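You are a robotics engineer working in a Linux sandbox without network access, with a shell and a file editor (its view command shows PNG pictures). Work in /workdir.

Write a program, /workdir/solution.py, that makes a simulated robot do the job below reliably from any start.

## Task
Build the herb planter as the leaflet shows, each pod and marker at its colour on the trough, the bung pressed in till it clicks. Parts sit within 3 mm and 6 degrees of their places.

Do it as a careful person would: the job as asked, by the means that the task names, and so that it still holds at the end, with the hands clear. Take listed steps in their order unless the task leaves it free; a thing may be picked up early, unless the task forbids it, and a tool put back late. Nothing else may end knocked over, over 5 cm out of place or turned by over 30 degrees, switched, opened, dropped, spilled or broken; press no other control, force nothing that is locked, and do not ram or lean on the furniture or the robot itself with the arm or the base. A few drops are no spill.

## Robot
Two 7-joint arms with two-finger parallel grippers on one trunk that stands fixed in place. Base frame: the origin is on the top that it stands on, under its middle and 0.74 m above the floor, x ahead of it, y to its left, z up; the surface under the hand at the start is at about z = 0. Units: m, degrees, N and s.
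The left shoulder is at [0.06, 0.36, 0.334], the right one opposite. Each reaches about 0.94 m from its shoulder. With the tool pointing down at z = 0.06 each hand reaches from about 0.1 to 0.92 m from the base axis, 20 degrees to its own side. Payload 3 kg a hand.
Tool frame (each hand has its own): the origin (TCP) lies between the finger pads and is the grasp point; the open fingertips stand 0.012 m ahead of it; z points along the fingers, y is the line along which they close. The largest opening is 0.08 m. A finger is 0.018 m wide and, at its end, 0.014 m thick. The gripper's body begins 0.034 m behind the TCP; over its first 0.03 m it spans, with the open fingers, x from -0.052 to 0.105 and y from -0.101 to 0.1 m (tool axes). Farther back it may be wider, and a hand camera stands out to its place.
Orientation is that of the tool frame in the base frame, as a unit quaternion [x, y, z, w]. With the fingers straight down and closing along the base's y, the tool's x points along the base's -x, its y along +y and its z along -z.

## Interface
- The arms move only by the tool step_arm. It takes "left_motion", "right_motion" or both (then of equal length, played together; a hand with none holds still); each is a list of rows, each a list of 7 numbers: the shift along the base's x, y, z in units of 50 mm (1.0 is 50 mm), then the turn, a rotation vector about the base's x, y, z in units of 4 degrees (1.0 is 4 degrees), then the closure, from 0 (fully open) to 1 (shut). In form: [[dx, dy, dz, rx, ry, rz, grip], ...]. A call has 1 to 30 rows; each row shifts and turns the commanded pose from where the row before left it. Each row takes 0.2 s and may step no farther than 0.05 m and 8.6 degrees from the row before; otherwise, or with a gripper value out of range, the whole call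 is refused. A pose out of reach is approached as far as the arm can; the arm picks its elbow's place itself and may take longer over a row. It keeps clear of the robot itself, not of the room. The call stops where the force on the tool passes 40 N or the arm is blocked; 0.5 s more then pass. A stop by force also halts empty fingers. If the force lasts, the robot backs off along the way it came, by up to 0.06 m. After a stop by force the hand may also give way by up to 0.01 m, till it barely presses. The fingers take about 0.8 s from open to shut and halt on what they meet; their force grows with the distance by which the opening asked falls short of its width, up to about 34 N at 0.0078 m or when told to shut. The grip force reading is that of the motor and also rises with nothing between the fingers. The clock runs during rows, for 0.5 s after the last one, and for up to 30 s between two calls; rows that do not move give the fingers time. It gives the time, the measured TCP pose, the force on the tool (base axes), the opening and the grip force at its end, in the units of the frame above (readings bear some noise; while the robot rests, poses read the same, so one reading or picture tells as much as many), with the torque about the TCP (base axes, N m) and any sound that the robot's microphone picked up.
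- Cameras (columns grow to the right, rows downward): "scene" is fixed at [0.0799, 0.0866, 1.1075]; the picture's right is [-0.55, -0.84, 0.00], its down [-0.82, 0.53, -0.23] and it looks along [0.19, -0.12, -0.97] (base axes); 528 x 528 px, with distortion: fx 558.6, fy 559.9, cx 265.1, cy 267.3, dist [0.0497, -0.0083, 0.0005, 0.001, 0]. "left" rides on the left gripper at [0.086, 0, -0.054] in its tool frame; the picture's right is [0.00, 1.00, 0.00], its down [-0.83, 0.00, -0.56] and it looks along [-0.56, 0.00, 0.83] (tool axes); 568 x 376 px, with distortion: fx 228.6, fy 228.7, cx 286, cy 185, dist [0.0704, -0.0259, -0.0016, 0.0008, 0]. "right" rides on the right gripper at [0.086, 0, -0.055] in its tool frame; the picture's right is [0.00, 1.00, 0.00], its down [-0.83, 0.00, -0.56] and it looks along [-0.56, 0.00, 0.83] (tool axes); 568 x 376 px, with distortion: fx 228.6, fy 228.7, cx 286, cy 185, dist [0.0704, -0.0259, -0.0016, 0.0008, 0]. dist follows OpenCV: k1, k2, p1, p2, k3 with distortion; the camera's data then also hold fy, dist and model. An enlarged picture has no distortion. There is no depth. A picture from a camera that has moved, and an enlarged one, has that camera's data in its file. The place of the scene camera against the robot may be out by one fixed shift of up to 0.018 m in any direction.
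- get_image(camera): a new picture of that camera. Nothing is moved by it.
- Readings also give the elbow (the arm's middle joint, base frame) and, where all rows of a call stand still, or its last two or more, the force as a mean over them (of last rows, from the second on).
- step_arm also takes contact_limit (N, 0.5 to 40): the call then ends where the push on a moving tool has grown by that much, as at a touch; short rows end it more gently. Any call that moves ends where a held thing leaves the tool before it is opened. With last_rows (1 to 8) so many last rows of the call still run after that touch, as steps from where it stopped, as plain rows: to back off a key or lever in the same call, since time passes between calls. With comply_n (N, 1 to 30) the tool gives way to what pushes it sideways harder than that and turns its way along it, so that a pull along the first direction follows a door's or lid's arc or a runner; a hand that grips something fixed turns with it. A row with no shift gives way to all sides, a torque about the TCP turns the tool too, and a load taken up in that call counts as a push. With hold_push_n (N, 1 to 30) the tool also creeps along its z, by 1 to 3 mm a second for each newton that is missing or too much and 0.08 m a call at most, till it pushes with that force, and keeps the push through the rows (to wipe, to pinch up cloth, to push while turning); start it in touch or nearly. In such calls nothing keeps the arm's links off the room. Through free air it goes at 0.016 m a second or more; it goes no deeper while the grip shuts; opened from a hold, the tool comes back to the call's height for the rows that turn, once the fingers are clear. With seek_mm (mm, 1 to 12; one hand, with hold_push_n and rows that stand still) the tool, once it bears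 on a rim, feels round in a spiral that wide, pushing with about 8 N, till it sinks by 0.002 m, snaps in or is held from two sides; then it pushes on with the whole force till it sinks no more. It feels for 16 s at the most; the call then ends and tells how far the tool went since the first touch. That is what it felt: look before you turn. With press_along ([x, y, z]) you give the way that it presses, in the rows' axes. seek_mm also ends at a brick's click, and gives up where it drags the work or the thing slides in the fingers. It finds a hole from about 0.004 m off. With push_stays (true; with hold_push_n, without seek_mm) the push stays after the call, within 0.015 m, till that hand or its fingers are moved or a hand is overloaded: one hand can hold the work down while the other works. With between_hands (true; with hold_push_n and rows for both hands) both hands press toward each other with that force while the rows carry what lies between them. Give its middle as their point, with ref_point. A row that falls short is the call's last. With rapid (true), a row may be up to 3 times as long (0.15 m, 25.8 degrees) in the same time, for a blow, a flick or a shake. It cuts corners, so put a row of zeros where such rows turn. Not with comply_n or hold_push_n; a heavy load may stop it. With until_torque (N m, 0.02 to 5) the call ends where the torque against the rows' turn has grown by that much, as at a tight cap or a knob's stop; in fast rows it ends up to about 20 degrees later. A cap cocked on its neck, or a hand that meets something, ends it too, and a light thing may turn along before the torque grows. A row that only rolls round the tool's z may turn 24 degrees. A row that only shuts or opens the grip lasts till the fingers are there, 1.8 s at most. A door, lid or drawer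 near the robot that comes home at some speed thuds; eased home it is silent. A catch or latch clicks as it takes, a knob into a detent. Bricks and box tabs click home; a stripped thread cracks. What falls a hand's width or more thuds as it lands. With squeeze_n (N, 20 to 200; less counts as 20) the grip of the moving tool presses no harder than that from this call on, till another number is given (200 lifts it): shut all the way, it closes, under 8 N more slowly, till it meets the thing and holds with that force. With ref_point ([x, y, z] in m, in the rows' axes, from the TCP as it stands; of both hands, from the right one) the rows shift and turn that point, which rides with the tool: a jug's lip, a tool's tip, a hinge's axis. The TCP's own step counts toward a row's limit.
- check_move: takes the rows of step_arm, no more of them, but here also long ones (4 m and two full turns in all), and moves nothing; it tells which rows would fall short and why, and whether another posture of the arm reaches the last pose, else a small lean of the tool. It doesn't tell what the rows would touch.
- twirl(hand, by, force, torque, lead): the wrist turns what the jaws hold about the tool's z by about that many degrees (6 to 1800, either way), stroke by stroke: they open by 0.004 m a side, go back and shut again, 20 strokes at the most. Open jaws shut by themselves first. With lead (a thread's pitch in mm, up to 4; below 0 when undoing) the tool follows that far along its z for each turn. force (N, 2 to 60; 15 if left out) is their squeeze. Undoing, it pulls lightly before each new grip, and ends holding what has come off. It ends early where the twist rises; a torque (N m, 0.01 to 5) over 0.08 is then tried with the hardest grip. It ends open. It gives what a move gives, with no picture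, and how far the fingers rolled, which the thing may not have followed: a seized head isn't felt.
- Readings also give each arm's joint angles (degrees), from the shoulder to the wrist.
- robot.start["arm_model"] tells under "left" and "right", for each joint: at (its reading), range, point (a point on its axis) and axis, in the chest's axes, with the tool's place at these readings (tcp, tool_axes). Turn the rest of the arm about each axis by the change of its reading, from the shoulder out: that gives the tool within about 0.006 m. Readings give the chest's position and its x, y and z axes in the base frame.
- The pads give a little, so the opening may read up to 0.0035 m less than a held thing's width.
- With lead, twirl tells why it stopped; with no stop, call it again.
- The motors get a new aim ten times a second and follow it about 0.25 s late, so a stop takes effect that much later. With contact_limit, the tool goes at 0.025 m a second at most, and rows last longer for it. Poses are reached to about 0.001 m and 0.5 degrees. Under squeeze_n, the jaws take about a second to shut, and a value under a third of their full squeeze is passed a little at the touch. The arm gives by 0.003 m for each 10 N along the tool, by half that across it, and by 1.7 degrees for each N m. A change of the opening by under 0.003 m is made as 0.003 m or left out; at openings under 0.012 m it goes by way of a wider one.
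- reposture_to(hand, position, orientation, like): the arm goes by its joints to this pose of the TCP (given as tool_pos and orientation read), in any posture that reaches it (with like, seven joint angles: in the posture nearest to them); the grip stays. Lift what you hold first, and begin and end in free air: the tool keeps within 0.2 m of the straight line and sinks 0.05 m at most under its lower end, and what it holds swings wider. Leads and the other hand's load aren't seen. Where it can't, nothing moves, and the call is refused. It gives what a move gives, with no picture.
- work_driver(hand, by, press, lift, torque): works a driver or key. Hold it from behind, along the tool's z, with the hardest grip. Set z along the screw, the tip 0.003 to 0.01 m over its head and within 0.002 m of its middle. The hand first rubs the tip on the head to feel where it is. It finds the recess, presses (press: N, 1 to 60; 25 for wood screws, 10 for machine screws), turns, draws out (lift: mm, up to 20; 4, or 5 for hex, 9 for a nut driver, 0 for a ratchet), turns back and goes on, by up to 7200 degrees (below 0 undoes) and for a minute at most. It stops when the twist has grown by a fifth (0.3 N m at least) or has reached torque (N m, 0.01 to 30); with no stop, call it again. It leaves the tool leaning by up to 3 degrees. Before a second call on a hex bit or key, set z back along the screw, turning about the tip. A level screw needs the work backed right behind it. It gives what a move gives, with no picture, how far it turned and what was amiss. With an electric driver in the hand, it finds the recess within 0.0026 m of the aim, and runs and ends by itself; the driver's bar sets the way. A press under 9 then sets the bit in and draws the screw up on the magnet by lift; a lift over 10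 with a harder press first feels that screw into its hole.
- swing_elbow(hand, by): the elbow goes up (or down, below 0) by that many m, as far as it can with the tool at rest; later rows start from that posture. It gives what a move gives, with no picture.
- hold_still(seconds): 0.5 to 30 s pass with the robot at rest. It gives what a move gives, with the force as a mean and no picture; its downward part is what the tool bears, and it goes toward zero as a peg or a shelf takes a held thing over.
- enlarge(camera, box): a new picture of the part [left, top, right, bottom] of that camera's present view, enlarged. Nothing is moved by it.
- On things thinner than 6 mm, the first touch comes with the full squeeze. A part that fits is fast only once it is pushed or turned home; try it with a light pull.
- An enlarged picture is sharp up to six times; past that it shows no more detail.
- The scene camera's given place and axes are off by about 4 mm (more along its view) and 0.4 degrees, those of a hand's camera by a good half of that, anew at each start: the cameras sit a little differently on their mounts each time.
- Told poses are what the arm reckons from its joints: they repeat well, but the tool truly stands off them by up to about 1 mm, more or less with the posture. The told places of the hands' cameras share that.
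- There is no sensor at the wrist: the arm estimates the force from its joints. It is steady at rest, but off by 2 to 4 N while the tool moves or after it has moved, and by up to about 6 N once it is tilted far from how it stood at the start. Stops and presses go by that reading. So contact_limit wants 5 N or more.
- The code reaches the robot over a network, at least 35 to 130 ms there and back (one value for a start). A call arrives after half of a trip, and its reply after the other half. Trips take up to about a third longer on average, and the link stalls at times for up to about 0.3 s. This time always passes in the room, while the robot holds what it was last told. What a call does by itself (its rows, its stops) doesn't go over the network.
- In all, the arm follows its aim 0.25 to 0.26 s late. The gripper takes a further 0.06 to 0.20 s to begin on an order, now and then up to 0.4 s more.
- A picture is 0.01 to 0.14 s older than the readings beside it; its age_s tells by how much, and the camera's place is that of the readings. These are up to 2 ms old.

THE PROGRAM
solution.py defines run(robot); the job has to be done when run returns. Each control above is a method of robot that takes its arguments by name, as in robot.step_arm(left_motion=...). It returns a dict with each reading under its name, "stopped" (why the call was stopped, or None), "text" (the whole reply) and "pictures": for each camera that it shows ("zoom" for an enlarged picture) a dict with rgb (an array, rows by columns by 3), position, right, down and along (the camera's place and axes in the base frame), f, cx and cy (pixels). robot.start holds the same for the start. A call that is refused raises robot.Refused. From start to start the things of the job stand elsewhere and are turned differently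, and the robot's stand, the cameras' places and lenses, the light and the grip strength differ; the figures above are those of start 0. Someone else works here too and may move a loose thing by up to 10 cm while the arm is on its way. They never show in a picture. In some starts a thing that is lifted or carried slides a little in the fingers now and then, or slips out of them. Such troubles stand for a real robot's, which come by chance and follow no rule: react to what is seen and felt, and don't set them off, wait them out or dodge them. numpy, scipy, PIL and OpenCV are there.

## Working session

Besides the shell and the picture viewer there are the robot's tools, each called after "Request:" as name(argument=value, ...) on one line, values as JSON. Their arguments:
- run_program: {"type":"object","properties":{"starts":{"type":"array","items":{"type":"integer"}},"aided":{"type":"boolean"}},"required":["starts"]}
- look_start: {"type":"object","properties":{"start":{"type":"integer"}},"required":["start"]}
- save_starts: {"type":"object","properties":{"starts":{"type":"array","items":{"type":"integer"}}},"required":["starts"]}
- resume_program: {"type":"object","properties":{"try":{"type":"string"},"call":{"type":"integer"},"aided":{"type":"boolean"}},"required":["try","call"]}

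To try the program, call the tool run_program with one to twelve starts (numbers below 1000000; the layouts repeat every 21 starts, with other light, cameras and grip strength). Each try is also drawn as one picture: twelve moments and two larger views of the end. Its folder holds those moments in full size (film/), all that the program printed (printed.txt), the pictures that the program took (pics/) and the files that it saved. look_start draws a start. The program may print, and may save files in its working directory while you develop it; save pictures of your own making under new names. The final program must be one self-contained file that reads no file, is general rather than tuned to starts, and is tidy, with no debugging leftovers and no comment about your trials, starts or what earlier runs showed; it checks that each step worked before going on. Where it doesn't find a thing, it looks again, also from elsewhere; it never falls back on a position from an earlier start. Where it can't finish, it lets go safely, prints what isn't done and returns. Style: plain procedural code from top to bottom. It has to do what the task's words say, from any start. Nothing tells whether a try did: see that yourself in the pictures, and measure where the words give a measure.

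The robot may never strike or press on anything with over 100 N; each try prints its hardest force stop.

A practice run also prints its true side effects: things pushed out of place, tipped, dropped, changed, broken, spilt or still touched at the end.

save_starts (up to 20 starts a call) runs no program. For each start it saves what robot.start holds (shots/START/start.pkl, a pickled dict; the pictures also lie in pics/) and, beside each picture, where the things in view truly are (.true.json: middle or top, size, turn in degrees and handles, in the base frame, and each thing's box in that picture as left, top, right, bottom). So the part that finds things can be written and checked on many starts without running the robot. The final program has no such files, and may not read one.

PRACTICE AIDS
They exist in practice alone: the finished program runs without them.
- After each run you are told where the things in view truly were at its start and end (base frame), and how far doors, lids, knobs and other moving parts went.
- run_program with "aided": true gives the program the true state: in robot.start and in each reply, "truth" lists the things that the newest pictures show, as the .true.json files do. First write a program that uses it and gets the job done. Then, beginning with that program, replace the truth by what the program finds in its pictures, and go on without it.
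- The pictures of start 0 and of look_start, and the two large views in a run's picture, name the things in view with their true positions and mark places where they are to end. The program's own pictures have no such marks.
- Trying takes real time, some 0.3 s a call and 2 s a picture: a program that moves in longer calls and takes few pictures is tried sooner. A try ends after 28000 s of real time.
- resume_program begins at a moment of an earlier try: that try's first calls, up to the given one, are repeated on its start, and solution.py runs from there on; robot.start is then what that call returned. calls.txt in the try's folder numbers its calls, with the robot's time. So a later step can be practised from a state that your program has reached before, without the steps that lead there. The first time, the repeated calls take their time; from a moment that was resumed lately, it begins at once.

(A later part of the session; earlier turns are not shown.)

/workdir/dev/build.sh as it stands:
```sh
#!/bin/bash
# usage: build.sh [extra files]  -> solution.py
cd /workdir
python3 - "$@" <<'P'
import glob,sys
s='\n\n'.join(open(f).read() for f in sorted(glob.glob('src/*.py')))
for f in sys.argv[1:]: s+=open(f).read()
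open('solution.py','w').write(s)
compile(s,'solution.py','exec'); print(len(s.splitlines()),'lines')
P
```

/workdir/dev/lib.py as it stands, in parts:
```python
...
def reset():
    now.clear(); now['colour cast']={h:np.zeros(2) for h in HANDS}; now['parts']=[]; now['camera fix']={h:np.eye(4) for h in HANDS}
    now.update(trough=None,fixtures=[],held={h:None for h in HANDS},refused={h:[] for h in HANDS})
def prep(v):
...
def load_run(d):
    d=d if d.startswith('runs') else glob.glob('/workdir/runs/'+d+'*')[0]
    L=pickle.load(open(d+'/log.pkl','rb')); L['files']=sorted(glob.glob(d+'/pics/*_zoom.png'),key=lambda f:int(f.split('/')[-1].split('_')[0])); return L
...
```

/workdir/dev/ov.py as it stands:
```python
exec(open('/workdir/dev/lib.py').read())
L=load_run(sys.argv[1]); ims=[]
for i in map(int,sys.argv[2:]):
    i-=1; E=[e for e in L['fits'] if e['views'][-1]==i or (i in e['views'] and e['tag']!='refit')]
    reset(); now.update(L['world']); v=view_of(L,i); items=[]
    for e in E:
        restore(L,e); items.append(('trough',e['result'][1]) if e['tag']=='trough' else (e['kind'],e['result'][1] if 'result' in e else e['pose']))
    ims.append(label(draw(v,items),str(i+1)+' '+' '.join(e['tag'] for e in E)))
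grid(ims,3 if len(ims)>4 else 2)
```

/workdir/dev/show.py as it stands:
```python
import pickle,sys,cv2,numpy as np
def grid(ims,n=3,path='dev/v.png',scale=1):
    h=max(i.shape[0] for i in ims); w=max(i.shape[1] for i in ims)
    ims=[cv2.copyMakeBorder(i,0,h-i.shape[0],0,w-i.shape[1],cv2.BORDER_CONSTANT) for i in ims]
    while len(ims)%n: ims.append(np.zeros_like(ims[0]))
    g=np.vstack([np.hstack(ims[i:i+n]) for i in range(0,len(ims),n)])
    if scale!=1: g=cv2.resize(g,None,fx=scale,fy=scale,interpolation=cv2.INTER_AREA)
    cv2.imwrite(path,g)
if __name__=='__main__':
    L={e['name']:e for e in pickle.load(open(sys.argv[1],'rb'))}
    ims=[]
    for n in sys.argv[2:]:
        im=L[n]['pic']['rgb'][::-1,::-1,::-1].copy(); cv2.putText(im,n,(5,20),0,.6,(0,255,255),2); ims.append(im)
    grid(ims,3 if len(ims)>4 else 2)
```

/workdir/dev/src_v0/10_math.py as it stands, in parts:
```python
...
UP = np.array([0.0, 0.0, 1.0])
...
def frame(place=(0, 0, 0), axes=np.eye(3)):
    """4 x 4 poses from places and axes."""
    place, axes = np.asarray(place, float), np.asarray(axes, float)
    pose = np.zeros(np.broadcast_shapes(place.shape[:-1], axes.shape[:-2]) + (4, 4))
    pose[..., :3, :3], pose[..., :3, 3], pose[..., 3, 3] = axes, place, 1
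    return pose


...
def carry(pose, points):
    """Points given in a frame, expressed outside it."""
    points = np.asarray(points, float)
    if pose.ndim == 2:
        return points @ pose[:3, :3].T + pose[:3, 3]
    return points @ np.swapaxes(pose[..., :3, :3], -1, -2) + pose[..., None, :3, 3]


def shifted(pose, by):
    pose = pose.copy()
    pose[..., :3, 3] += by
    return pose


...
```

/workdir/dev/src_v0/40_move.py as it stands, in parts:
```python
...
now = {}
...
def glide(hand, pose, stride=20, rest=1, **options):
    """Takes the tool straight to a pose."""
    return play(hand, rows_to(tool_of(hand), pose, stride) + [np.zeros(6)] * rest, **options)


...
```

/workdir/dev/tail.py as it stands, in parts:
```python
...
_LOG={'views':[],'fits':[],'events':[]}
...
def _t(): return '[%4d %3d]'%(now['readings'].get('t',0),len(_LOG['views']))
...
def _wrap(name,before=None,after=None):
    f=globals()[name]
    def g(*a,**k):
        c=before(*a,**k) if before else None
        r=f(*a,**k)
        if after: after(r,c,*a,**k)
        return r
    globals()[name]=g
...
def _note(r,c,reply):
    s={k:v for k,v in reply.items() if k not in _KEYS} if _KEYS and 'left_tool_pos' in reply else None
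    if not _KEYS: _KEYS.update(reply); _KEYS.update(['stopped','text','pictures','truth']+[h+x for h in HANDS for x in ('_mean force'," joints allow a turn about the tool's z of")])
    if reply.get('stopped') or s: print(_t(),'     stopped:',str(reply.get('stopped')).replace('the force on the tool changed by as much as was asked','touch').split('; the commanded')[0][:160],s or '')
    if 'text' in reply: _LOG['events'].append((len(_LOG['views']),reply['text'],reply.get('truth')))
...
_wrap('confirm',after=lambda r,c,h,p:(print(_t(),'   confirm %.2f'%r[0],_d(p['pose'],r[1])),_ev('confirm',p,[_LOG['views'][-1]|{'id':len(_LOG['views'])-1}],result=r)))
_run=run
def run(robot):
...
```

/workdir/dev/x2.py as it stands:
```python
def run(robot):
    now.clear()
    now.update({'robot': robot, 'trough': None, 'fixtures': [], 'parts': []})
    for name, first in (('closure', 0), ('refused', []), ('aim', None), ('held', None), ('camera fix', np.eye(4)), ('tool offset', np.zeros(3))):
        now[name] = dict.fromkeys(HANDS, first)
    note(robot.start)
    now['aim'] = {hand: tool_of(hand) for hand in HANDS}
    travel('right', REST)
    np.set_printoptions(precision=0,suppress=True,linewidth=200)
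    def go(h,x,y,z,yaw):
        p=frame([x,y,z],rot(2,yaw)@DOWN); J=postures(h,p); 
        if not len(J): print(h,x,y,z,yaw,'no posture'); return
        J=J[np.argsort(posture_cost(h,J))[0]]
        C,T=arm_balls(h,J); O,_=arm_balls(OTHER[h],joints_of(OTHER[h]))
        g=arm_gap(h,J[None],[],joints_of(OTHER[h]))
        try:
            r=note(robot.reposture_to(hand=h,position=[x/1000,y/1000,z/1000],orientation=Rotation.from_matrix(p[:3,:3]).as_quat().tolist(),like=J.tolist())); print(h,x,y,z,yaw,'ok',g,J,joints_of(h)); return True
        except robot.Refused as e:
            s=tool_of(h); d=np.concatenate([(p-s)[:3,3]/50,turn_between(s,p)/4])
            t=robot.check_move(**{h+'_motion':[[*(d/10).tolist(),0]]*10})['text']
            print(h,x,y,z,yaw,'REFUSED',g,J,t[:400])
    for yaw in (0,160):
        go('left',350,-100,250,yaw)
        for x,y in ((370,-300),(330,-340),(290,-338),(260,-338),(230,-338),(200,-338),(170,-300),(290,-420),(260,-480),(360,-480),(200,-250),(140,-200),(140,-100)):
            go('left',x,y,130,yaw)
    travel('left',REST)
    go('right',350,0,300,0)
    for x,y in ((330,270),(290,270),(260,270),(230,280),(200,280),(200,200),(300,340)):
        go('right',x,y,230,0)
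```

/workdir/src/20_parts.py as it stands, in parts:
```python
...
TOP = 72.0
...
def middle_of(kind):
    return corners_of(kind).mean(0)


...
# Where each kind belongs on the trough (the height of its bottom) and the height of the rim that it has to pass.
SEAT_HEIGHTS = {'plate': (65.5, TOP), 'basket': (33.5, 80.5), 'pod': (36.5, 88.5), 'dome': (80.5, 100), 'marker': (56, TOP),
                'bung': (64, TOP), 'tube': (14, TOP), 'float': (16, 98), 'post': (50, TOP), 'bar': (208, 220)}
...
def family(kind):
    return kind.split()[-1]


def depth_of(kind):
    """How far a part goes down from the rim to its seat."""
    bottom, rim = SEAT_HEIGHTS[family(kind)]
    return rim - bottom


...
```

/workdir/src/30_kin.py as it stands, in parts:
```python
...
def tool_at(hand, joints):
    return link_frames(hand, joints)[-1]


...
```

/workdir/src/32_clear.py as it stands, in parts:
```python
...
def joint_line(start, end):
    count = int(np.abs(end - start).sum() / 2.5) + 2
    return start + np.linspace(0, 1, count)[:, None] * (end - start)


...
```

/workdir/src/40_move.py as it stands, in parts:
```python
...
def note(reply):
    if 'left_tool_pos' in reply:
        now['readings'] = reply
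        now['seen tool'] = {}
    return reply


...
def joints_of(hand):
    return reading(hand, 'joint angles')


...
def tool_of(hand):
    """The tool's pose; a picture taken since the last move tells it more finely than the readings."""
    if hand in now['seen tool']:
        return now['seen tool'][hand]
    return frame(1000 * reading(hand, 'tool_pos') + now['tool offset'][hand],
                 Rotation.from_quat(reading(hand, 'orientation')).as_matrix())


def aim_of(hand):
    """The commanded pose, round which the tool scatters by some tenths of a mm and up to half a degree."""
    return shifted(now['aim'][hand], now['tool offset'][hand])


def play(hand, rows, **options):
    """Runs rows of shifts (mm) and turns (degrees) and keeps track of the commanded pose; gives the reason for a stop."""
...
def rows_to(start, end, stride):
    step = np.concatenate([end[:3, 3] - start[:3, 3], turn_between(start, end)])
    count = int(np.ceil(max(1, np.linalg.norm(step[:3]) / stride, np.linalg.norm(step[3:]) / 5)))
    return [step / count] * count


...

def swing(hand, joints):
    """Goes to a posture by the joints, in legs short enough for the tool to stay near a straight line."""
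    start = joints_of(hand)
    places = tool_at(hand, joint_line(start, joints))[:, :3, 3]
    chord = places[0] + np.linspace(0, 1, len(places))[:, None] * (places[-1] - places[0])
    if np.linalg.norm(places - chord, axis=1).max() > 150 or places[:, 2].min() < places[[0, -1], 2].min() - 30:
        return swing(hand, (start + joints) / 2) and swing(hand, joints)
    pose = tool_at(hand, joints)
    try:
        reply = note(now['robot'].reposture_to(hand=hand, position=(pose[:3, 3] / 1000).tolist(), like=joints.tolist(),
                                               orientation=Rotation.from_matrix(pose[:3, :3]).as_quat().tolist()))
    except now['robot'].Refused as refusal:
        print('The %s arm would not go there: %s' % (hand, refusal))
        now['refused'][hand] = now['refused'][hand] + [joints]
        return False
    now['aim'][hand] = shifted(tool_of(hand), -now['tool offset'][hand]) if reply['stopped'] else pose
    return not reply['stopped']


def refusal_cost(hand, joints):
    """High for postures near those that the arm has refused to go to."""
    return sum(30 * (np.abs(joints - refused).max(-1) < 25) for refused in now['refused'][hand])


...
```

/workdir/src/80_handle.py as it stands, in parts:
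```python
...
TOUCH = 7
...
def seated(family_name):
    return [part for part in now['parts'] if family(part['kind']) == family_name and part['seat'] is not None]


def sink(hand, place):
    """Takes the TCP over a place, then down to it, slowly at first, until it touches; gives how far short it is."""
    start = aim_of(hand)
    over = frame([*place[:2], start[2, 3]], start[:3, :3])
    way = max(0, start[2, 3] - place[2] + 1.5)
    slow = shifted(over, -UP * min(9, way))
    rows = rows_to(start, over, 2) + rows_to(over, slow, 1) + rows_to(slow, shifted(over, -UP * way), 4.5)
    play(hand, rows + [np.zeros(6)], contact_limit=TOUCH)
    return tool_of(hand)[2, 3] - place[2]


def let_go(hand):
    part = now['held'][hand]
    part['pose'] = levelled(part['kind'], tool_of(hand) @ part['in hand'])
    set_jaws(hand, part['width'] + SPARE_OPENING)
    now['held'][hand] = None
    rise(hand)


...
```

Request:
run_program(starts=[0], aided=true)

```text
start 0: the program ran to its end; ended at 41 s after 53 calls; force stops 0; side effects: none; picture: runs/020_start0/film.png
truly, at the start (base frame, m): herb planter trough middle [0.348, -0.083, 0.041], turned -87.0 degrees; pot plate middle [0.204, -0.101, 0.018], turned 79.0 degrees; pot basket middle [0.291, -0.34, 0.038], turned -77.0 degrees; seedling dome middle [0.258, -0.475, 0.037], turned 178.0 degrees; basil pod middle [0.319, 0.141, 0.042], turned -87.0 degrees; basil marker middle [0.28, 0.204, 0.034], turned -87.0 degrees; pot basket middle [0.221, -0.335, 0.038], turned 93.0 degrees; seedling dome middle [0.358, -0.452, 0.037], turned -9.0 degrees; thyme pod middle [0.46, 0.18, 0.042], turned -155.0 degrees; thyme marker middle [0.335, 0.207, 0.034], turned -87.0 degrees; pot basket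 middle [0.37, -0.299, 0.038], turned 141.0 degrees; seedling dome middle [0.489, -0.418, 0.037], turned -102.0 degrees; chives pod middle [0.254, 0.062, 0.042], turned -102.0 degrees; chives marker middle [0.225, 0.201, 0.034], turned -87.0 degrees; gauge tube middle [0.237, 0.267, 0.052], turned -87.0 degrees; level float middle [0.302, 0.27, 0.06], turned -87.0 degrees
truly, at the end (base frame, m): herb planter trough middle [0.348, -0.083, 0.041], turned -87.0 degrees; pot plate middle [0.204, -0.101, 0.018], turned 79.0 degrees; basil pod middle [0.319, 0.141, 0.042], turned -87.0 degrees; basil marker middle [0.28, 0.204, 0.034], turned -87.0 degrees; thyme pod middle [0.46, 0.18, 0.042], turned -155.0 degrees; thyme marker middle [0.335, 0.207, 0.034], turned -87.0 degrees; pot basket middle [0.37, -0.299, 0.038], turned 141.0 degrees; seedling dome middle [0.489, -0.418, 0.037], turned -102.0 degrees; chives pod middle [0.254, 0.062, 0.042], turned -102.0 degrees; chives marker middle [0.225, 0.201, 0.034], turned -87.0 degrees; gauge tube middle [0.237, 0.267, 0.052], turned -87.0 degrees; level float middle [0.302, 0.27, 0.06], turned -87.0 degrees; lamp post middle [0.405, 0.211, 0.095], turned -87.0 degrees; lamp post middle [0.402, 0.275, 0.095], turned -87.0 degrees; grow light bar middle [0.465, -0.077, 0.057], turned -87.0 degrees; planter parts board middle [0.35, -0.083, 0.025], turned -87.0 degrees
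axes)
left 170 -300 130 160 REFUSED [-91.] [  76.   35.    5.   99.   -4.   46. -117.] left hand would fall short: row 7, 8, 9, 10 (row 7: the arm would meet the other arm; short by 0.02 m and 0.0 degrees; no clear posture reaches the last pose from here)
left 290 -420 130 160 no posture
left 260 -480 130 160 no posture
left 360 -480 130 160 no posture
left 200 -250 130 160 REFUSED [-35.] [  73.   29.    4.  110.   -3.   41. -121.] left hand would fall short: row 9, 10 (row 9: the arm would meet the other arm; short by 0.012 m and 0.0 degrees; no clear posture reaches the last pose from here; it does with the tool turned by [-14.0, -6.0, 0.0] degrees about the base axes)
left 140 -200 130 160 ok [-34.] [  79.   20.    3.  124.   -2.   36. -117.] [  76.   20.    6.  124.   -4.   36. -116.]
left 140 -100 130 160 ok [48.] [  66.    8.   14.  144.   -4.   28. -117.] [  64.    8.   16.  144.   -4.   28. -117.]
right 350 0 300 0 ok [48.] [ 50. -12.   1. 138.   0.  55.  51.] [ 51. -12.   1. 137.   0.  55.  51.]
right 330 270 230 0 ok [8.] [66. 29.  1. 92. -0. 58. 67.] [65. 30.  2. 92. -1. 59. 68.]
right 290 270 230 0 ok [-24.] [67. 27.  3. 96. -2. 57. 71.] [67. 27.  3. 96. -2. 57. 71.]
right 260 270 230 0 REFUSED [-43.] [65. 25.  8. 99. -4. 56. 75.] right hand would fall short: row 7, 8, 9, 10 (row 7: the arm would meet the other arm; short by 0.003 m and 0.0 degrees; no clear posture reaches the last pose from here; it does with the tool turned by [15.0, 0.0, 0.0] degrees about the base axes)
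right 230 280 230 0 REFUSED [-63.] [75. 25. -0. 99.  0. 56. 75.] right hand would fall short: row 3, 4, 5, 6, 7, 8, 9, 10 (row 3: the arm would meet the other arm; short by 0.005 m and 0.0 degrees; no clear posture reaches the last pose from here; it does with the tool turned by [30.0, 0.0, 0.0] degrees about the base axes)
right 200 280 230 0 REFUSED [-64.] [ 74.  24.   4. 101.  -2.  55.  79.] right hand would fall short: row 2, 3, 4, 5, 6, 7, 8, 9, 10 (row 2: the arm would meet the other arm; short by 0.003 m and 0.0 degrees; no clear posture reaches the last pose from here)
right 200 200 230 0 REFUSED [-36.] [ 61.  12.  16. 119.  -4.  49.  79.] right hand would fall short: row 9, 10 (row 9: the arm would meet the other arm; short by 0.007 m and 0.0 degrees; no clear posture reaches the last pose from here; it does with the tool turned by [-11.0, 11.0, 0.0] degrees about the base axes)
right 300 340 230 0 REFUSED [-36.] [71. 41. -0. 74.  0. 66. 71.] every row is in reach
```

```bash
cd /workdir; cut -c1-210 runs/020_start0/printed.txt | head -26
```

```text
left 350 -100 250 0 ok [48.] [ 43.   5.  15. 125.  -2.  50.  59.] [ 41.   5.  17. 125.  -2.  50.  59.]
left 370 -300 130 0 ok [48.] [61. 45.  5. 81. -4. 54. 67.] [61. 46.  5. 81. -4. 54. 67.]
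left 330 -340 130 0 REFUSED [42.] [66. 50.  5. 73. -4. 57. 71.] every row is in reach
left 290 -338 130 0 REFUSED [6.] [73. 46. -2. 79.  1. 55. 71.] every row is in reach
left 260 -338 130 0 REFUSED [-19.] [72. 45.  2. 82. -2. 53. 75.] left hand would fall short: row 9, 10 (row 9: the arm would meet the other arm; short by 0.012 m and 0.0 degrees; no clear posture reaches the la
left 230 -338 130 0 REFUSED [-49.] [72. 43.  6. 85. -5. 52. 79.] left hand would fall short: row 8, 9, 10 (row 8: the arm would meet the other arm; short by 0.015 m and 0.0 degrees; no clear posture reaches the
left 200 -338 130 0 REFUSED [-77.] [78. 42.  1. 87. -1. 51. 79.] left hand would fall short: row 7, 8, 9, 10 (row 7: the arm would meet the other arm; short by 0.009 m and 0.0 degrees; no clear posture reaches 
left 170 -300 130 0 REFUSED [-91.] [76. 35.  5. 99. -4. 46. 83.] left hand would fall short: row 7, 8, 9, 10 (row 7: the arm would meet the other arm; short by 0.018 m and 0.0 degrees; no clear posture reaches 
left 290 -420 130 0 no posture
left 260 -480 130 0 no posture
left 360 -480 130 0 no posture
left 200 -250 130 0 REFUSED [-35.] [ 73.  29.   4. 110.  -3.  41.  79.] left hand would fall short: row 9, 10 (row 9: the arm would meet the other arm; short by 0.012 m and 0.0 degrees; no clear posture reaches
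left 140 -200 130 0 ok [-23.] [ 79.  20.   3. 124.  -2.  36.  83.] [ 78.  20.   4. 124.  -2.  35.  84.]
left 140 -100 130 0 ok [48.] [ 66.   8.  14. 144.  -4.  28.  83.] [ 65.   8.  15. 144.  -4.  28.  83.]
left 350 -100 250 160 ok [48.] [  43.    5.   15.  125.   -2.   50. -141.] [  35.    5.   22.  125.   -2.   50. -140.]
left 370 -300 130 160 ok [48.] [  61.   45.    5.   81.   -4.   54. -133.] [  60.   46.    7.   81.   -6.   54. -132.]
left 330 -340 130 160 REFUSED [42.] [  66.   50.    5.   73.   -4.   57. -129.] every row is in reach
left 290 -338 130 160 REFUSED [6.] [  73.   46.   -2.   79.    1.   55. -129.] every row is in reach
left 260 -338 130 160 REFUSED [-17.] [  72.   45.    2.   82.   -2.   53. -125.] left hand would fall short: row 9, 10 (row 9: the arm would meet the other arm; short by 0.012 m and 0.0 degrees; no clear postur
left 230 -338 130 160 REFUSED [-43.] [  72.   43.    6.   85.   -5.   52. -121.] left hand would fall short: row 8, 9, 10 (row 8: the arm would meet the other arm; short by 0.007 m and 0.0 degrees; no clear pos
left 200 -338 130 160 REFUSED [-71.] [  78.   42.    1.   87.   -1.   51. -121.] left hand would fall short: row 7, 8, 9, 10 (row 7: the arm would meet the other arm; short by 0.009 m and 0.0 degrees; no clear 
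left 170 -300 130 160 REFUSED [-91.] [  76.   35.    5.   99.   -4.   46. -117.] left hand would fall short: row 7, 8, 9, 10 (row 7: the arm would meet the other arm; short by 0.02 m and 0.0 degrees; no clear p
left 290 -420 130 160 no posture
left 260 -480 130 160 no posture
left 360 -480 130 160 no posture
left 200 -250 130 160 REFUSED [-35.] [  73.   29.    4.  110.   -3.   41. -121.] left hand would fall short: row 9, 10 (row 9: the arm would meet the other arm; short by 0.012 m and 0.0 degrees; no clear postur
```

```bash
cd /workdir; python3 - <<'P'
s=open('dev/x2.py').read()
s=s[:s.index('    for yaw in (0,160)')]
s+='''    go('left',350,-100,250,0)
    for x,y,z in ((420,-280,200),(470,-270,200),(400,-310,200),(340,-310,200),(340,-320,200),(340,-330,200),(300,-325,200),(340,-340,300),(500,-150,380),(650,-100,380),(700,100,380),(790,360,380),(830,360,380),(700,600,300),(400,700,300)):
        go('left',x,y,z,0)
'''
open('dev/x2.py','w').write(s)
P
dev/build.sh dev/x2.py
```

```text
1805 lines
```

Request:
run_program(starts=[0], aided=true)

```text
start 0: the program ran to its end; ended at 29 s after 19 calls; force stops 0; side effects: none; picture: runs/021_start0/film.png
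truly, at the start (base frame, m): herb planter trough middle [0.348, -0.083, 0.041], turned -87.0 degrees; pot plate middle [0.204, -0.101, 0.018], turned 79.0 degrees; pot basket middle [0.291, -0.34, 0.038], turned -77.0 degrees; seedling dome middle [0.258, -0.475, 0.037], turned 178.0 degrees; basil pod middle [0.319, 0.141, 0.042], turned -87.0 degrees; basil marker middle [0.28, 0.204, 0.034], turned -87.0 degrees; pot basket middle [0.221, -0.335, 0.038], turned 93.0 degrees; seedling dome middle [0.358, -0.452, 0.037], turned -9.0 degrees; thyme pod middle [0.46, 0.18, 0.042], turned -155.0 degrees; thyme marker middle [0.335, 0.207, 0.034], turned -87.0 degrees; pot basket middle [0.37, -0.299, 0.038], turned 141.0 degrees; seedling dome middle [0.489, -0.418, 0.037], turned -102.0 degrees; chives pod middle [0.254, 0.062, 0.042], turned -102.0 degrees; chives marker middle [0.225, 0.201, 0.034], turned -87.0 degrees; gauge tube middle [0.237, 0.267, 0.052], turned -87.0 degrees; level float middle [0.302, 0.27, 0.06], turned -87.0 degrees
truly, at the end (base frame, m): herb planter trough middle [0.348, -0.083, 0.041], turned -87.0 degrees; pot plate middle [0.204, -0.101, 0.018], turned 79.0 degrees; pot basket middle [0.291, -0.34, 0.038], turned -77.0 degrees; seedling dome middle [0.258, -0.475, 0.037], turned 178.0 degrees; basil pod middle [0.319, 0.141, 0.042], turned -87.0 degrees; basil marker middle [0.28, 0.204, 0.034], turned -87.0 degrees; pot basket middle [0.221, -0.335, 0.038], turned 93.0 degrees; seedling dome middle [0.358, -0.452, 0.037], turned -9.0 degrees; thyme pod middle [0.46, 0.18, 0.042], turned -155.0 degrees; thyme marker middle [0.335, 0.207, 0.034], turned -87.0 degrees; pot basket middle [0.37, -0.299, 0.038], turned 141.0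 degrees; seedling dome middle [0.489, -0.418, 0.037], turned -102.0 degrees; chives pod middle [0.254, 0.062, 0.042], turned -102.0 degrees; chives marker middle [0.225, 0.201, 0.034], turned -87.0 degrees; gauge tube middle [0.237, 0.267, 0.052], turned -87.0 degrees; level float middle [0.302, 0.27, 0.06], turned -87.0 degrees
left 350 -100 250 0 ok [48.] [ 43.   5.  15. 125.  -2.  50.  59.] [ 41.   5.  17. 125.  -2.  50.  59.]
left 420 -280 200 0 ok [48.] [56. 41.  6. 78. -5. 62. 63.] [55. 41.  8. 77. -6. 62. 63.]
left 470 -270 200 0 ok [48.] [53. 45.  6. 71. -4. 64. 59.] [52. 45.  7. 70. -5. 65. 59.]
left 400 -310 200 0 ok [48.] [63. 45. -0. 71.  0. 64. 63.] [63. 45.  1. 71. -0. 64. 63.]
left 340 -310 200 0 ok [15.] [68. 39. -1. 81.  1. 60. 67.] [66. 39.  1. 81. -1. 60. 68.]
left 340 -320 200 0 ok [14.] [69. 41. -2. 77.  1. 62. 67.] [68. 41. -1. 77.  0. 62. 67.]
left 340 -330 200 0 REFUSED [13.] [70. 43. -2. 74.  2. 63. 67.] every row is in reach
left 300 -325 200 0 REFUSED [-20.] [70. 39.  1. 81. -1. 60. 71.] every row is in reach
left 340 -340 300 0 ok [0.] [71. 42. -4. 61.  3. 77. 67.] [70. 42. -3. 61.  2. 77. 67.]
left 500 -150 380 0 ok [48.] [43. 22.  8. 82. -3. 76. 51.] [43. 22.  8. 82. -3. 76. 51.]
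left 650 -100 380 0 ok [48.] [36. 43.  4. 48. -3. 89. 39.] [35. 42.  5. 49. -3. 89. 39.]
left 700 100 380 0 ok [48.] [19. 25.  4. 76. -2. 78. 23.] [20. 25.  2. 77. -1. 78. 23.]
left 790 360 380 0 ok [48.] [ 2. 36. -4. 60.  2. 85. -1.] [ 2. 36. -3. 60.  2. 84. -1.]
left 830 360 380 0 no posture
left 700 600 300 0 ok [48.] [-19.  25.  -2.  88.   1.  67. -21.] [-19.  26.  -2.  88.   1.  67. -21.]
left 400 700 300 0 ok [48.] [-45.  -9.   0. 134.   0.  55. -45.] [-42.  -9.  -3. 134.  -0.  55. -45.]
```

```bash
cd /workdir; python3 - <<'P'
import re
def sub(f,a,b,n=1):
    s=open(f).read(); assert a in s,(f,a); open(f,'w').write(s.replace(a,b,n))
s=open('src/40_move.py').read()
a=s.index('def swing('); b=s.index('def refusal_cost')
s=s[:a]+'''def glide(hand, tools):
    """Takes the tool through some poses by rows; tells whether it got to the last."""
    stops = [now['aim'][hand], *tools]
    play(hand, [row for start, end in zip(stops, stops[1:]) for row in rows_to(start, end, 30)] + [np.zeros(6)] * 2)
    return np.linalg.norm((tool_of(hand) - tools[-1])[:3, 3]) < 5


def swing(hand, joints):
    """Goes to a posture by the joints, in legs short enough for the tool to stay near a straight line. Where the
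    robot refuses that, the tool takes the same way by rows."""
    start = joints_of(hand)
    tools = tool_at(hand, joint_line(start, joints))
    places, pose = tools[:, :3, 3], tools[-1]
    chord = places[0] + np.linspace(0, 1, len(places))[:, None] * (places[-1] - places[0])
    if np.linalg.norm(places - chord, axis=1).max() > 150 or places[:, 2].min() < places[[0, -1], 2].min() - 30:
        return swing(hand, (start + joints) / 2) and swing(hand, joints)
    try:
        reply = note(now['robot'].reposture_to(hand=hand, position=(pose[:3, 3] / 1000).tolist(), like=joints.tolist(),
                                               orientation=Rotation.from_matrix(pose[:3, :3]).as_quat().tolist()))
        now['aim'][hand] = shifted(tool_of(hand), -now['tool offset'][hand]) if reply['stopped'] else pose
        arrived = not reply['stopped']
    except now['robot'].Refused:
        arrived = glide(hand, tools[::-3][::-1])
    if not arrived:
        now['missed'][hand] = now['missed'][hand] + [joints]
    return arrived


'''+s[b:]
s=s.replace('''def refusal_cost(hand, joints):
    """High for postures near those that the arm has refused to go to."""
    return sum(30 * (np.abs(joints - refused).max(-1) < 25) for refused in now['refused'][hand])''','''def miss_cost(hand, joints):
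    """High for postures near those that the arm has failed to get to."""
    return sum(30 * (np.abs(joints - missed)[..., :4].max(-1) < 12) for missed in now['missed'][hand])''').replace('refusal_cost','miss_cost')
open('src/40_move.py','w').write(s)
sub('src/70_plan.py','refusal_cost','miss_cost')
sub('src/90_run.py',"'refused'","'missed'")
sub('dev/lib.py',"refused=","missed=")
sub('src/20_parts.py',"'plate': (65.5, TOP), 'basket': (33.5, 80.5), 'pod': (36.5, 88.5), 'dome': (80.5, 100)","'plate': (66, TOP), 'basket': (35, 81), 'pod': (39, 90), 'dome': (81, 102)")
s=open('src/80_handle.py').read()
a=s.index('def sink('); b=s.index('def let_go')
s=s[:a]+'''def sink(hand, place):
    """Takes the TCP over a place, then down to it until it touches, slowly at both ends; gives how far short it is."""
    start = aim_of(hand)
    over = frame([*place[:2], start[2, 3]], start[:3, :3])
    way = max(0, start[2, 3] - place[2] + 1.5)
    stops = [shifted(over, -UP * depth) for depth in (0, min(9, way), max(min(9, way), way - 6), way)]
    rows = rows_to(start, over, 2)
    for upper, lower, stride in zip(stops, stops[1:], (1, 3.5, 1)):
        rows += rows_to(upper, lower, stride)
    play(hand, rows + [np.zeros(6)], contact_limit=TOUCH)
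    return tool_of(hand)[2, 3] - place[2]


'''+s[b:]
open('src/80_handle.py','w').write(s)
sub('dev/tail.py',"['stopped','text','pictures','truth']","['stopped','text','pictures','truth','stops so far']")
sub('dev/tail.py',"if k not in _KEYS}","if k not in _KEYS and not k.startswith('stopped in')}")
open('dev/tail.py','a').write('''
_wrap('glide',after=lambda r,c,h,t:print(_t(),'   glide',r,t[-1][:3,3]))
def _truth(r,c,h,p):
    T=[e[2] for e in _LOG['events'] if e[2]]
    if not T: return
    m=carry(p['pose'],middle_of(p['kind']))
    t=min([t for t in T[-1] if 'centre' in t],key=lambda t:np.linalg.norm(1000*np.array(t['centre'])-m))
    print('      truth',t['name'],1000*np.array(t['centre'])-m,t.get('foot_top_z'),t.get('tilt'))
_wrap('confirm',after=_truth)
''')
s=open('dev/tail.py').read()
print(s.count('_run=run'))
P
cat > dev/x1.py <<'P'

# explore the depths: accept any stop well below the rim, and go on deeper than guessed
_s1=sink
def sink(hand,place):
    p=now['held'][hand]
    k=p and family(p['kind'])
    if k not in ('tube','post','pod','float','marker','dome'): return _s1(hand,place)
    _s1(hand,place)
    left=tool_of(hand)[2,3]-place[2]
    if left<-0.7:
        for _ in range(4):
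            if play(hand,[[0,0,-1,0,0,0]]*4+[np.zeros(6)],contact_limit=7): break
        left=tool_of(hand)[2,3]-place[2]; print('deeper',left)
    if left<depth_of(k)-5 and abs(left)>0.7 and k in ('tube','post') and not seated(k):
        print('ADJUST',k,left)
        o={'tube':'float','post':'bar'}[k]; SEAT_HEIGHTS[o]=tuple(x+left+.5 for x in SEAT_HEIGHTS[o]); SEAT_HEIGHTS[k]=(SEAT_HEIGHTS[k][0]+left+.5,TOP)
        return 0
    return 0 if left<depth_of(k)-8 else left
P
dev/build.sh dev/tail.py dev/x1.py
```

```text
1
1880 lines
```

Request:
run_program(starts=[0], aided=true)

```text
start 0: the program ran to its end; ended at 276 s after 155 calls; force stops 0; side effects: hp basket1 is still touched; picture: runs/022_start0/film.png
truly, at the start (base frame, m): herb planter trough middle [0.348, -0.083, 0.041], turned -87.0 degrees; pot plate middle [0.204, -0.101, 0.018], turned 79.0 degrees; pot basket middle [0.291, -0.34, 0.038], turned -77.0 degrees; seedling dome middle [0.258, -0.475, 0.037], turned 178.0 degrees; basil pod middle [0.319, 0.141, 0.042], turned -87.0 degrees; basil marker middle [0.28, 0.204, 0.034], turned -87.0 degrees; pot basket middle [0.221, -0.335, 0.038], turned 93.0 degrees; seedling dome middle [0.358, -0.452, 0.037], turned -9.0 degrees; thyme pod middle [0.46, 0.18, 0.042], turned -155.0 degrees; thyme marker middle [0.335, 0.207, 0.034], turned -87.0 degrees; pot basket middle [0.37, -0.299, 0.038], turned 141.0 degrees; seedling dome middle [0.489, -0.418, 0.037], turned -102.0 degrees; chives pod middle [0.254, 0.062, 0.042], turned -102.0 degrees; chives marker middle [0.225, 0.201, 0.034], turned -87.0 degrees; gauge tube middle [0.237, 0.267, 0.052], turned -87.0 degrees; level float middle [0.302, 0.27,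 0.06], turned -87.0 degrees
truly, at the end (base frame, m): herb planter trough middle [0.348, -0.083, 0.041], turned -87.0 degrees; pot plate middle [0.356, -0.082, 0.074], turned 93.0 degrees; pot basket middle [0.356, -0.082, 0.063], turned -3.0 degrees; seedling dome middle [0.259, -0.475, 0.037], turned 178.0 degrees; basil pod middle [0.319, 0.141, 0.042], turned -87.0 degrees; basil marker middle [0.28, 0.204, 0.034], turned -87.0 degrees; pot basket middle [0.178, -0.706, 0.528], turned -144.0 degrees; seedling dome middle [0.358, -0.452, 0.037], turned -9.0 degrees; thyme pod middle [0.46, 0.18, 0.042], turned -155.0 degrees; thyme marker middle [0.335, 0.207, 0.034], turned -87.0 degrees; pot basket middle [0.353, -0.016, 0.063], turned 155.0 degrees; seedling dome middle [0.489, -0.418, 0.037], turned -102.0 degrees; chives pod middle [0.254, 0.062, 0.042], turned -102.0 degrees; chives marker middle [0.225, 0.201, 0.034], turned -87.0 degrees; gauge tube middle [0.237, 0.267, 0.052], turned -87.0 degrees; level float middle [0.302, 0.27, 0.06], turned -87.0 degrees
4  8.28 35.47] open 51.1
[ 196  37]    trough [-0.3  -0.05 -0.01 -0.01]
[ 196  37]    confirm 0.52 [-0.15 -1.83 -0.64 -0.81  0.33  0.  ]
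      truth pot basket [-0.08 -1.19  0.58] [0.035, 0.09] 0
[ 196  37] == basket: right cost 27 lean 37 yaw 20 at [ 221. -333.   10.    0. -130.]  (8s)
[ 216  38]    refit 0.37 (was 0.53) [ 0.   -1.35 -0.39] tilt 0.1 free 0.37/2.1
[ 221  39]    refit 0.52 (was 0.53) [-0.41 -0.09 -0.48] tilt 0.2 free 0.52/1.0
[ 229  39]    held 50.0 [ 0.17 -0.06 -0.1  -0.05 -0.17 -0.08]
[ 233  41]    in hand 0.53 bottom [0.52 0.   0.14] top [0.01 0.02 0.54] turn [ 0.01  0.68 -0.01]
[ 233  41]    trough [-0.01 -1.   -1.26 -0.04]
[ 235  43]    in hand 0.54 bottom [0.06 0.04 0.22] top [-0.35 -0.03  0.55] turn [-0.05  0.55  0.05]
[ 235  43]    trough [ 0.22  0.24  0.04 -0.01]
[ 236  45]    in hand 0.56 bottom [0.09 0.   0.08] top [-0.18  0.    0.29] turn [-0.    0.35 -0.  ]
[ 236  45]    trough [ 0.54 -0.19 -0.65 -0.08]
[ 238  47]    in hand 0.57 bottom [ 0.04 -0.01  0.05] top [-0.1   0.01  0.17] turn [ 0.02  0.19 -0.01]
[ 238  47]    trough [ 2.14  1.6  -4.6  -1.26]
[ 245  47]      stopped: stopped in row 24 (right hand): touch 
[ 245  47]    sink left 4.9 F [-5.1 -0.3  0.5] off [-1.23  0.11] at [64.05  9.35 45.28] open 50.0
[ 250  47]      stopped: stopped in row 3 (right hand): it sank and bears again, or is held from two sides {'the right tool went since the first touch': [-0.0003, 0.0015, 0.0]}
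[ 250  47]    push moved [-0.3  1.5 -0.2] F [-2.9 -2.3  0. ]
[ 252  47]      stopped: stopped in row 5 (right hand): touch 
[ 252  47]    sink left 4.7 F [-2.7 -1.7 -0.8] off [0.  0.2] at [62.7   8.74 45.14] open 50.0
Trying again: the basket stuck 5 mm short of its seat.
[ 257  49]    in hand 0.45 bottom [-4.53  0.69  4.1 ] top [-0.32  0.06  1.01] turn [-0.4  -5.44  0.55]
Trying again: the trough is not where it was.
[ 261  51]    in hand 0.52 bottom [ 0.13 -0.07 -0.2 ] top [ 0.18  0.   -0.24] turn [ 0.06 -0.07 -0.04]
Trying again: the trough is not where it was.
[ 265  53]    in hand 0.58 bottom [-0.34  0.24  0.27] top [-0.25 -0.01  0.21] turn [-0.21 -0.11  0.15]
Trying again: the trough is not where it was.
[ 267  55]    in hand 0.58 bottom [ 0.07 -0.04 -0.12] top [ 0.08 -0.02 -0.13] turn [ 0.02 -0.01 -0.01]
Trying again: the trough is not where it was.
[ 269  57]    in hand 0.58 bottom [-0.02  0.01  0.02] top [0. 0. 0.] turn [-0.01 -0.03  0.01]
Trying again: the trough is not where it was.
Not done: {'kind': 'basket', 'place': (66.0, 8)}
cpu 72
```

```bash
cd /workdir; export OMP_NUM_THREADS=1 OPENBLAS_NUM_THREADS=1; head -42 runs/022_start0/printed.txt | cut -c1-200; python3 dev/ov.py 022 41 43 45 47 49 57
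```

```text
[  39  16] survey ['green', 'purple', 'yellow'] [347.44 -81.64   0.07   0.03 -87.27] {'left': array([ 1.58, -1.32, -1.41, -0.12, -0.16,  0.15]), 'right': array([-1.91,  2.38, -2.32, -0.09, -0.06,  0.1
    plate 0.64 | basket 0.54 | basket 0.53 | basket 0.42 | green pod 0.53 | purple pod 0.55 | yellow pod 0.56 | dome 0.66 | dome 0.65 | dome 0.54 | green marker 0.75 | purple marker 0.69 | yellow mark
[  39  16] == plate: left cost 7 lean 0 yaw 169 at [203. -99.  10.   0.  79.]  (0s)
[  82  17]    refit 0.76 (was 0.64) [ 0.68 -0.85 -0.78] tilt 0.1 free 0.76/0.2
[  86  18]    refit 0.73 (was 0.64) [0.05 0.03 0.28] tilt 0.1 free 0.73/0.4
[  94  18]    held 22.9 [ 0.   -0.14 -0.2  -0.16 -0.   -0.02]
[  97  20]    in hand 0.62 bottom [-0.99  0.22  0.19] top [-1.    0.2   0.19] turn [-0.06  0.04 -0.18]
[  97  20]    trough [ 0.33  0.33 -0.26  0.01]
[ 100  22]    in hand 0.61 bottom [ 0.5  -0.47 -0.29] top [ 0.47 -0.49 -0.29] turn [-0.07  0.12  0.07]
[ 100  22]    trough [-0.04  0.1   0.03 -0.01]
[ 104  22]    sink left -0.6 F [-0.6  1.3  1.1] off [ 0.17 -0.03] at [ 0.07  8.19 65.51] open 22.9
[ 108  23]    trough [ 0.14  0.08  0.03 -0.  ]
[ 108  23]    confirm 0.75 [ 0.25  0.1  -0.57  0.27 -0.03  0.01]
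      truth pot plate [-0.03 -0.22  0.64] [0.066, 0.081] 0
[ 108  23] == basket: left cost 10 lean 0 yaw -161 at [ 369. -297.   10.    0.   94.]  (1s)
[ 114  24]    refit 0.49 (was 0.42) [ 0.9  -0.34  0.34] tilt 0.1 free 0.49/0.8
[ 119  25]    refit 0.53 (was 0.42) [-0.19 -0.33  0.05] tilt 0.1 free 0.53/0.6
[ 127  25]    held 51.4 [ 0.3  -0.15  0.12 -0.14 -0.01 -0.13]
[ 130  27]    in hand 0.44 bottom [ 0.6   0.34 -0.43] top [ 0.86  0.24 -0.43] turn [-0.1  -0.27 -0.  ]
[ 130  27]    trough [-0.32 -0.35  0.2  -0.03]
[ 132  29]    in hand 0.46 bottom [ 0.11  0.02 -0.08] top [ 0.18 -0.14 -0.08] turn [-0.17 -0.08 -0.  ]
[ 132  29]    trough [ 0.09  0.01 -0.27 -0.01]
[ 139  29]    sink left 0.1 F [-1.4  0.8  6.2] off [0.16 0.  ] at [-66.03   8.22  35.11] open 51.4
[ 142  30]    trough [ 0.07 -0.04  0.32 -0.02]
[ 142  30]    confirm 0.54 [ 1.81  0.41 -0.49  0.14 -0.69  0.  ]
      truth pot basket [ 0.49 -0.3   0.26] [0.035, 0.09] 0
[ 142  30] == basket: left cost 13 lean 0 yaw 19 at [ 290. -338.   10.    0.  124.]  (9s)
[ 165  30]    glide True [ 289.78 -338.04  170.13]
[ 165  31]    refit 0.36 (was 0.54) [ 0.93 -1.6   0.44] tilt 0.1 free 0.36/0.8
[ 170  32]    refit 0.40 (was 0.54) [0.24 0.18 0.4 ] tilt 0.0 free 0.40/0.5
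[ 178  32]    held 51.1 [ 0.2   0.01 -0.1   0.01  0.15 -0.04]
[ 184  34]    in hand 0.51 bottom [ 0.61 -0.04 -0.31] top [ 0.82  0.16 -0.31] turn [ 0.2  -0.22 -0.  ]
[ 184  34]    trough [ 0.19  0.54 -0.2   0.06]
[ 186  36]    in hand 0.45 bottom [ 0.12  0.1  -0.03] top [ 0.1   0.05 -0.03] turn [-0.06  0.03  0.  ]
[ 186  36]    trough [ 0.33 -0.01  0.01 -0.01]
[ 192  36]      stopped: stopped in row 27 (left hand): touch 
[ 192  36]    sink left 0.5 F [-1.   1.1  0.7] off [ 0.18 -0.03] at [ 0.04  8.28 35.47] open 51.1
[ 196  37]    trough [-0.3  -0.05 -0.01 -0.01]
[ 196  37]    confirm 0.52 [-0.15 -1.83 -0.64 -0.81  0.33  0.  ]
      truth pot basket [-0.08 -1.19  0.58] [0.035, 0.09] 0
[ 196  37] == basket: right cost 27 lean 37 yaw 20 at [ 221. -333.   10.    0. -130.]  (8s)
[ 216  38]    refit 0.37 (was 0.53) [ 0.   -1.35 -0.39] tilt 0.1 free 0.37/2.1
```

View /workdir/dev/v.png

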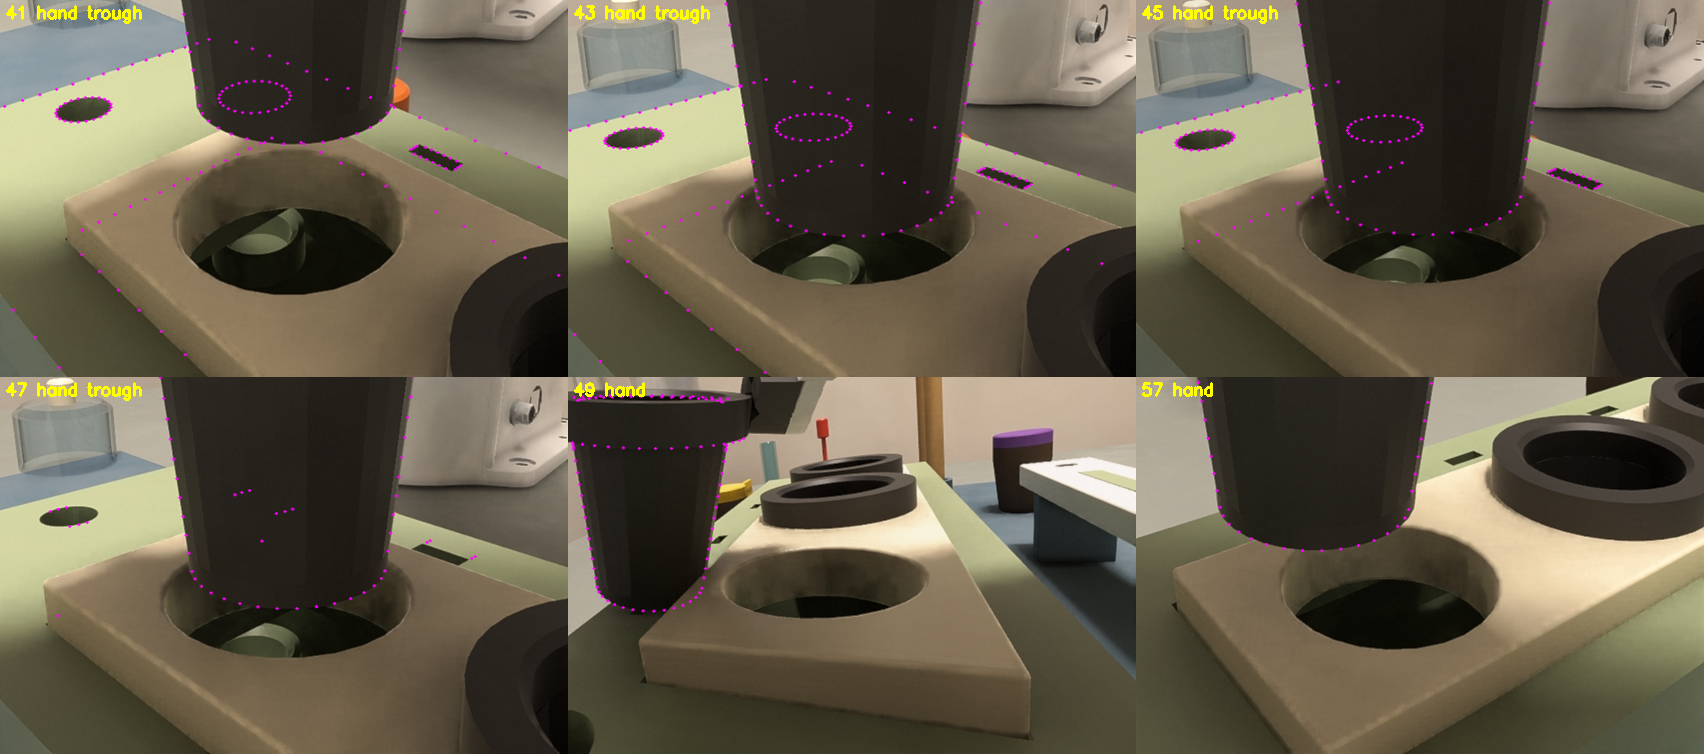

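```bash
cd /workdir; export OMP_NUM_THREADS=1 OPENBLAS_NUM_THREADS=1; python3 - <<'P'
exec(open('dev/lib.py').read())
L=load_run('022')
print(['%.0e'%abs(e['result'][1][:3,:3]@e['result'][1][:3,:3].T-np.eye(3)).max() for e in L['fits'] if e['tag']=='trough'])
P
```

```text
['1e-14', '2e-13', '2e-12', '3e-11', '4e-10', '5e-09', '6e-08', '8e-07', '1e-05', '1e-04', '2e-03', '2e-02', '3e-01']
```

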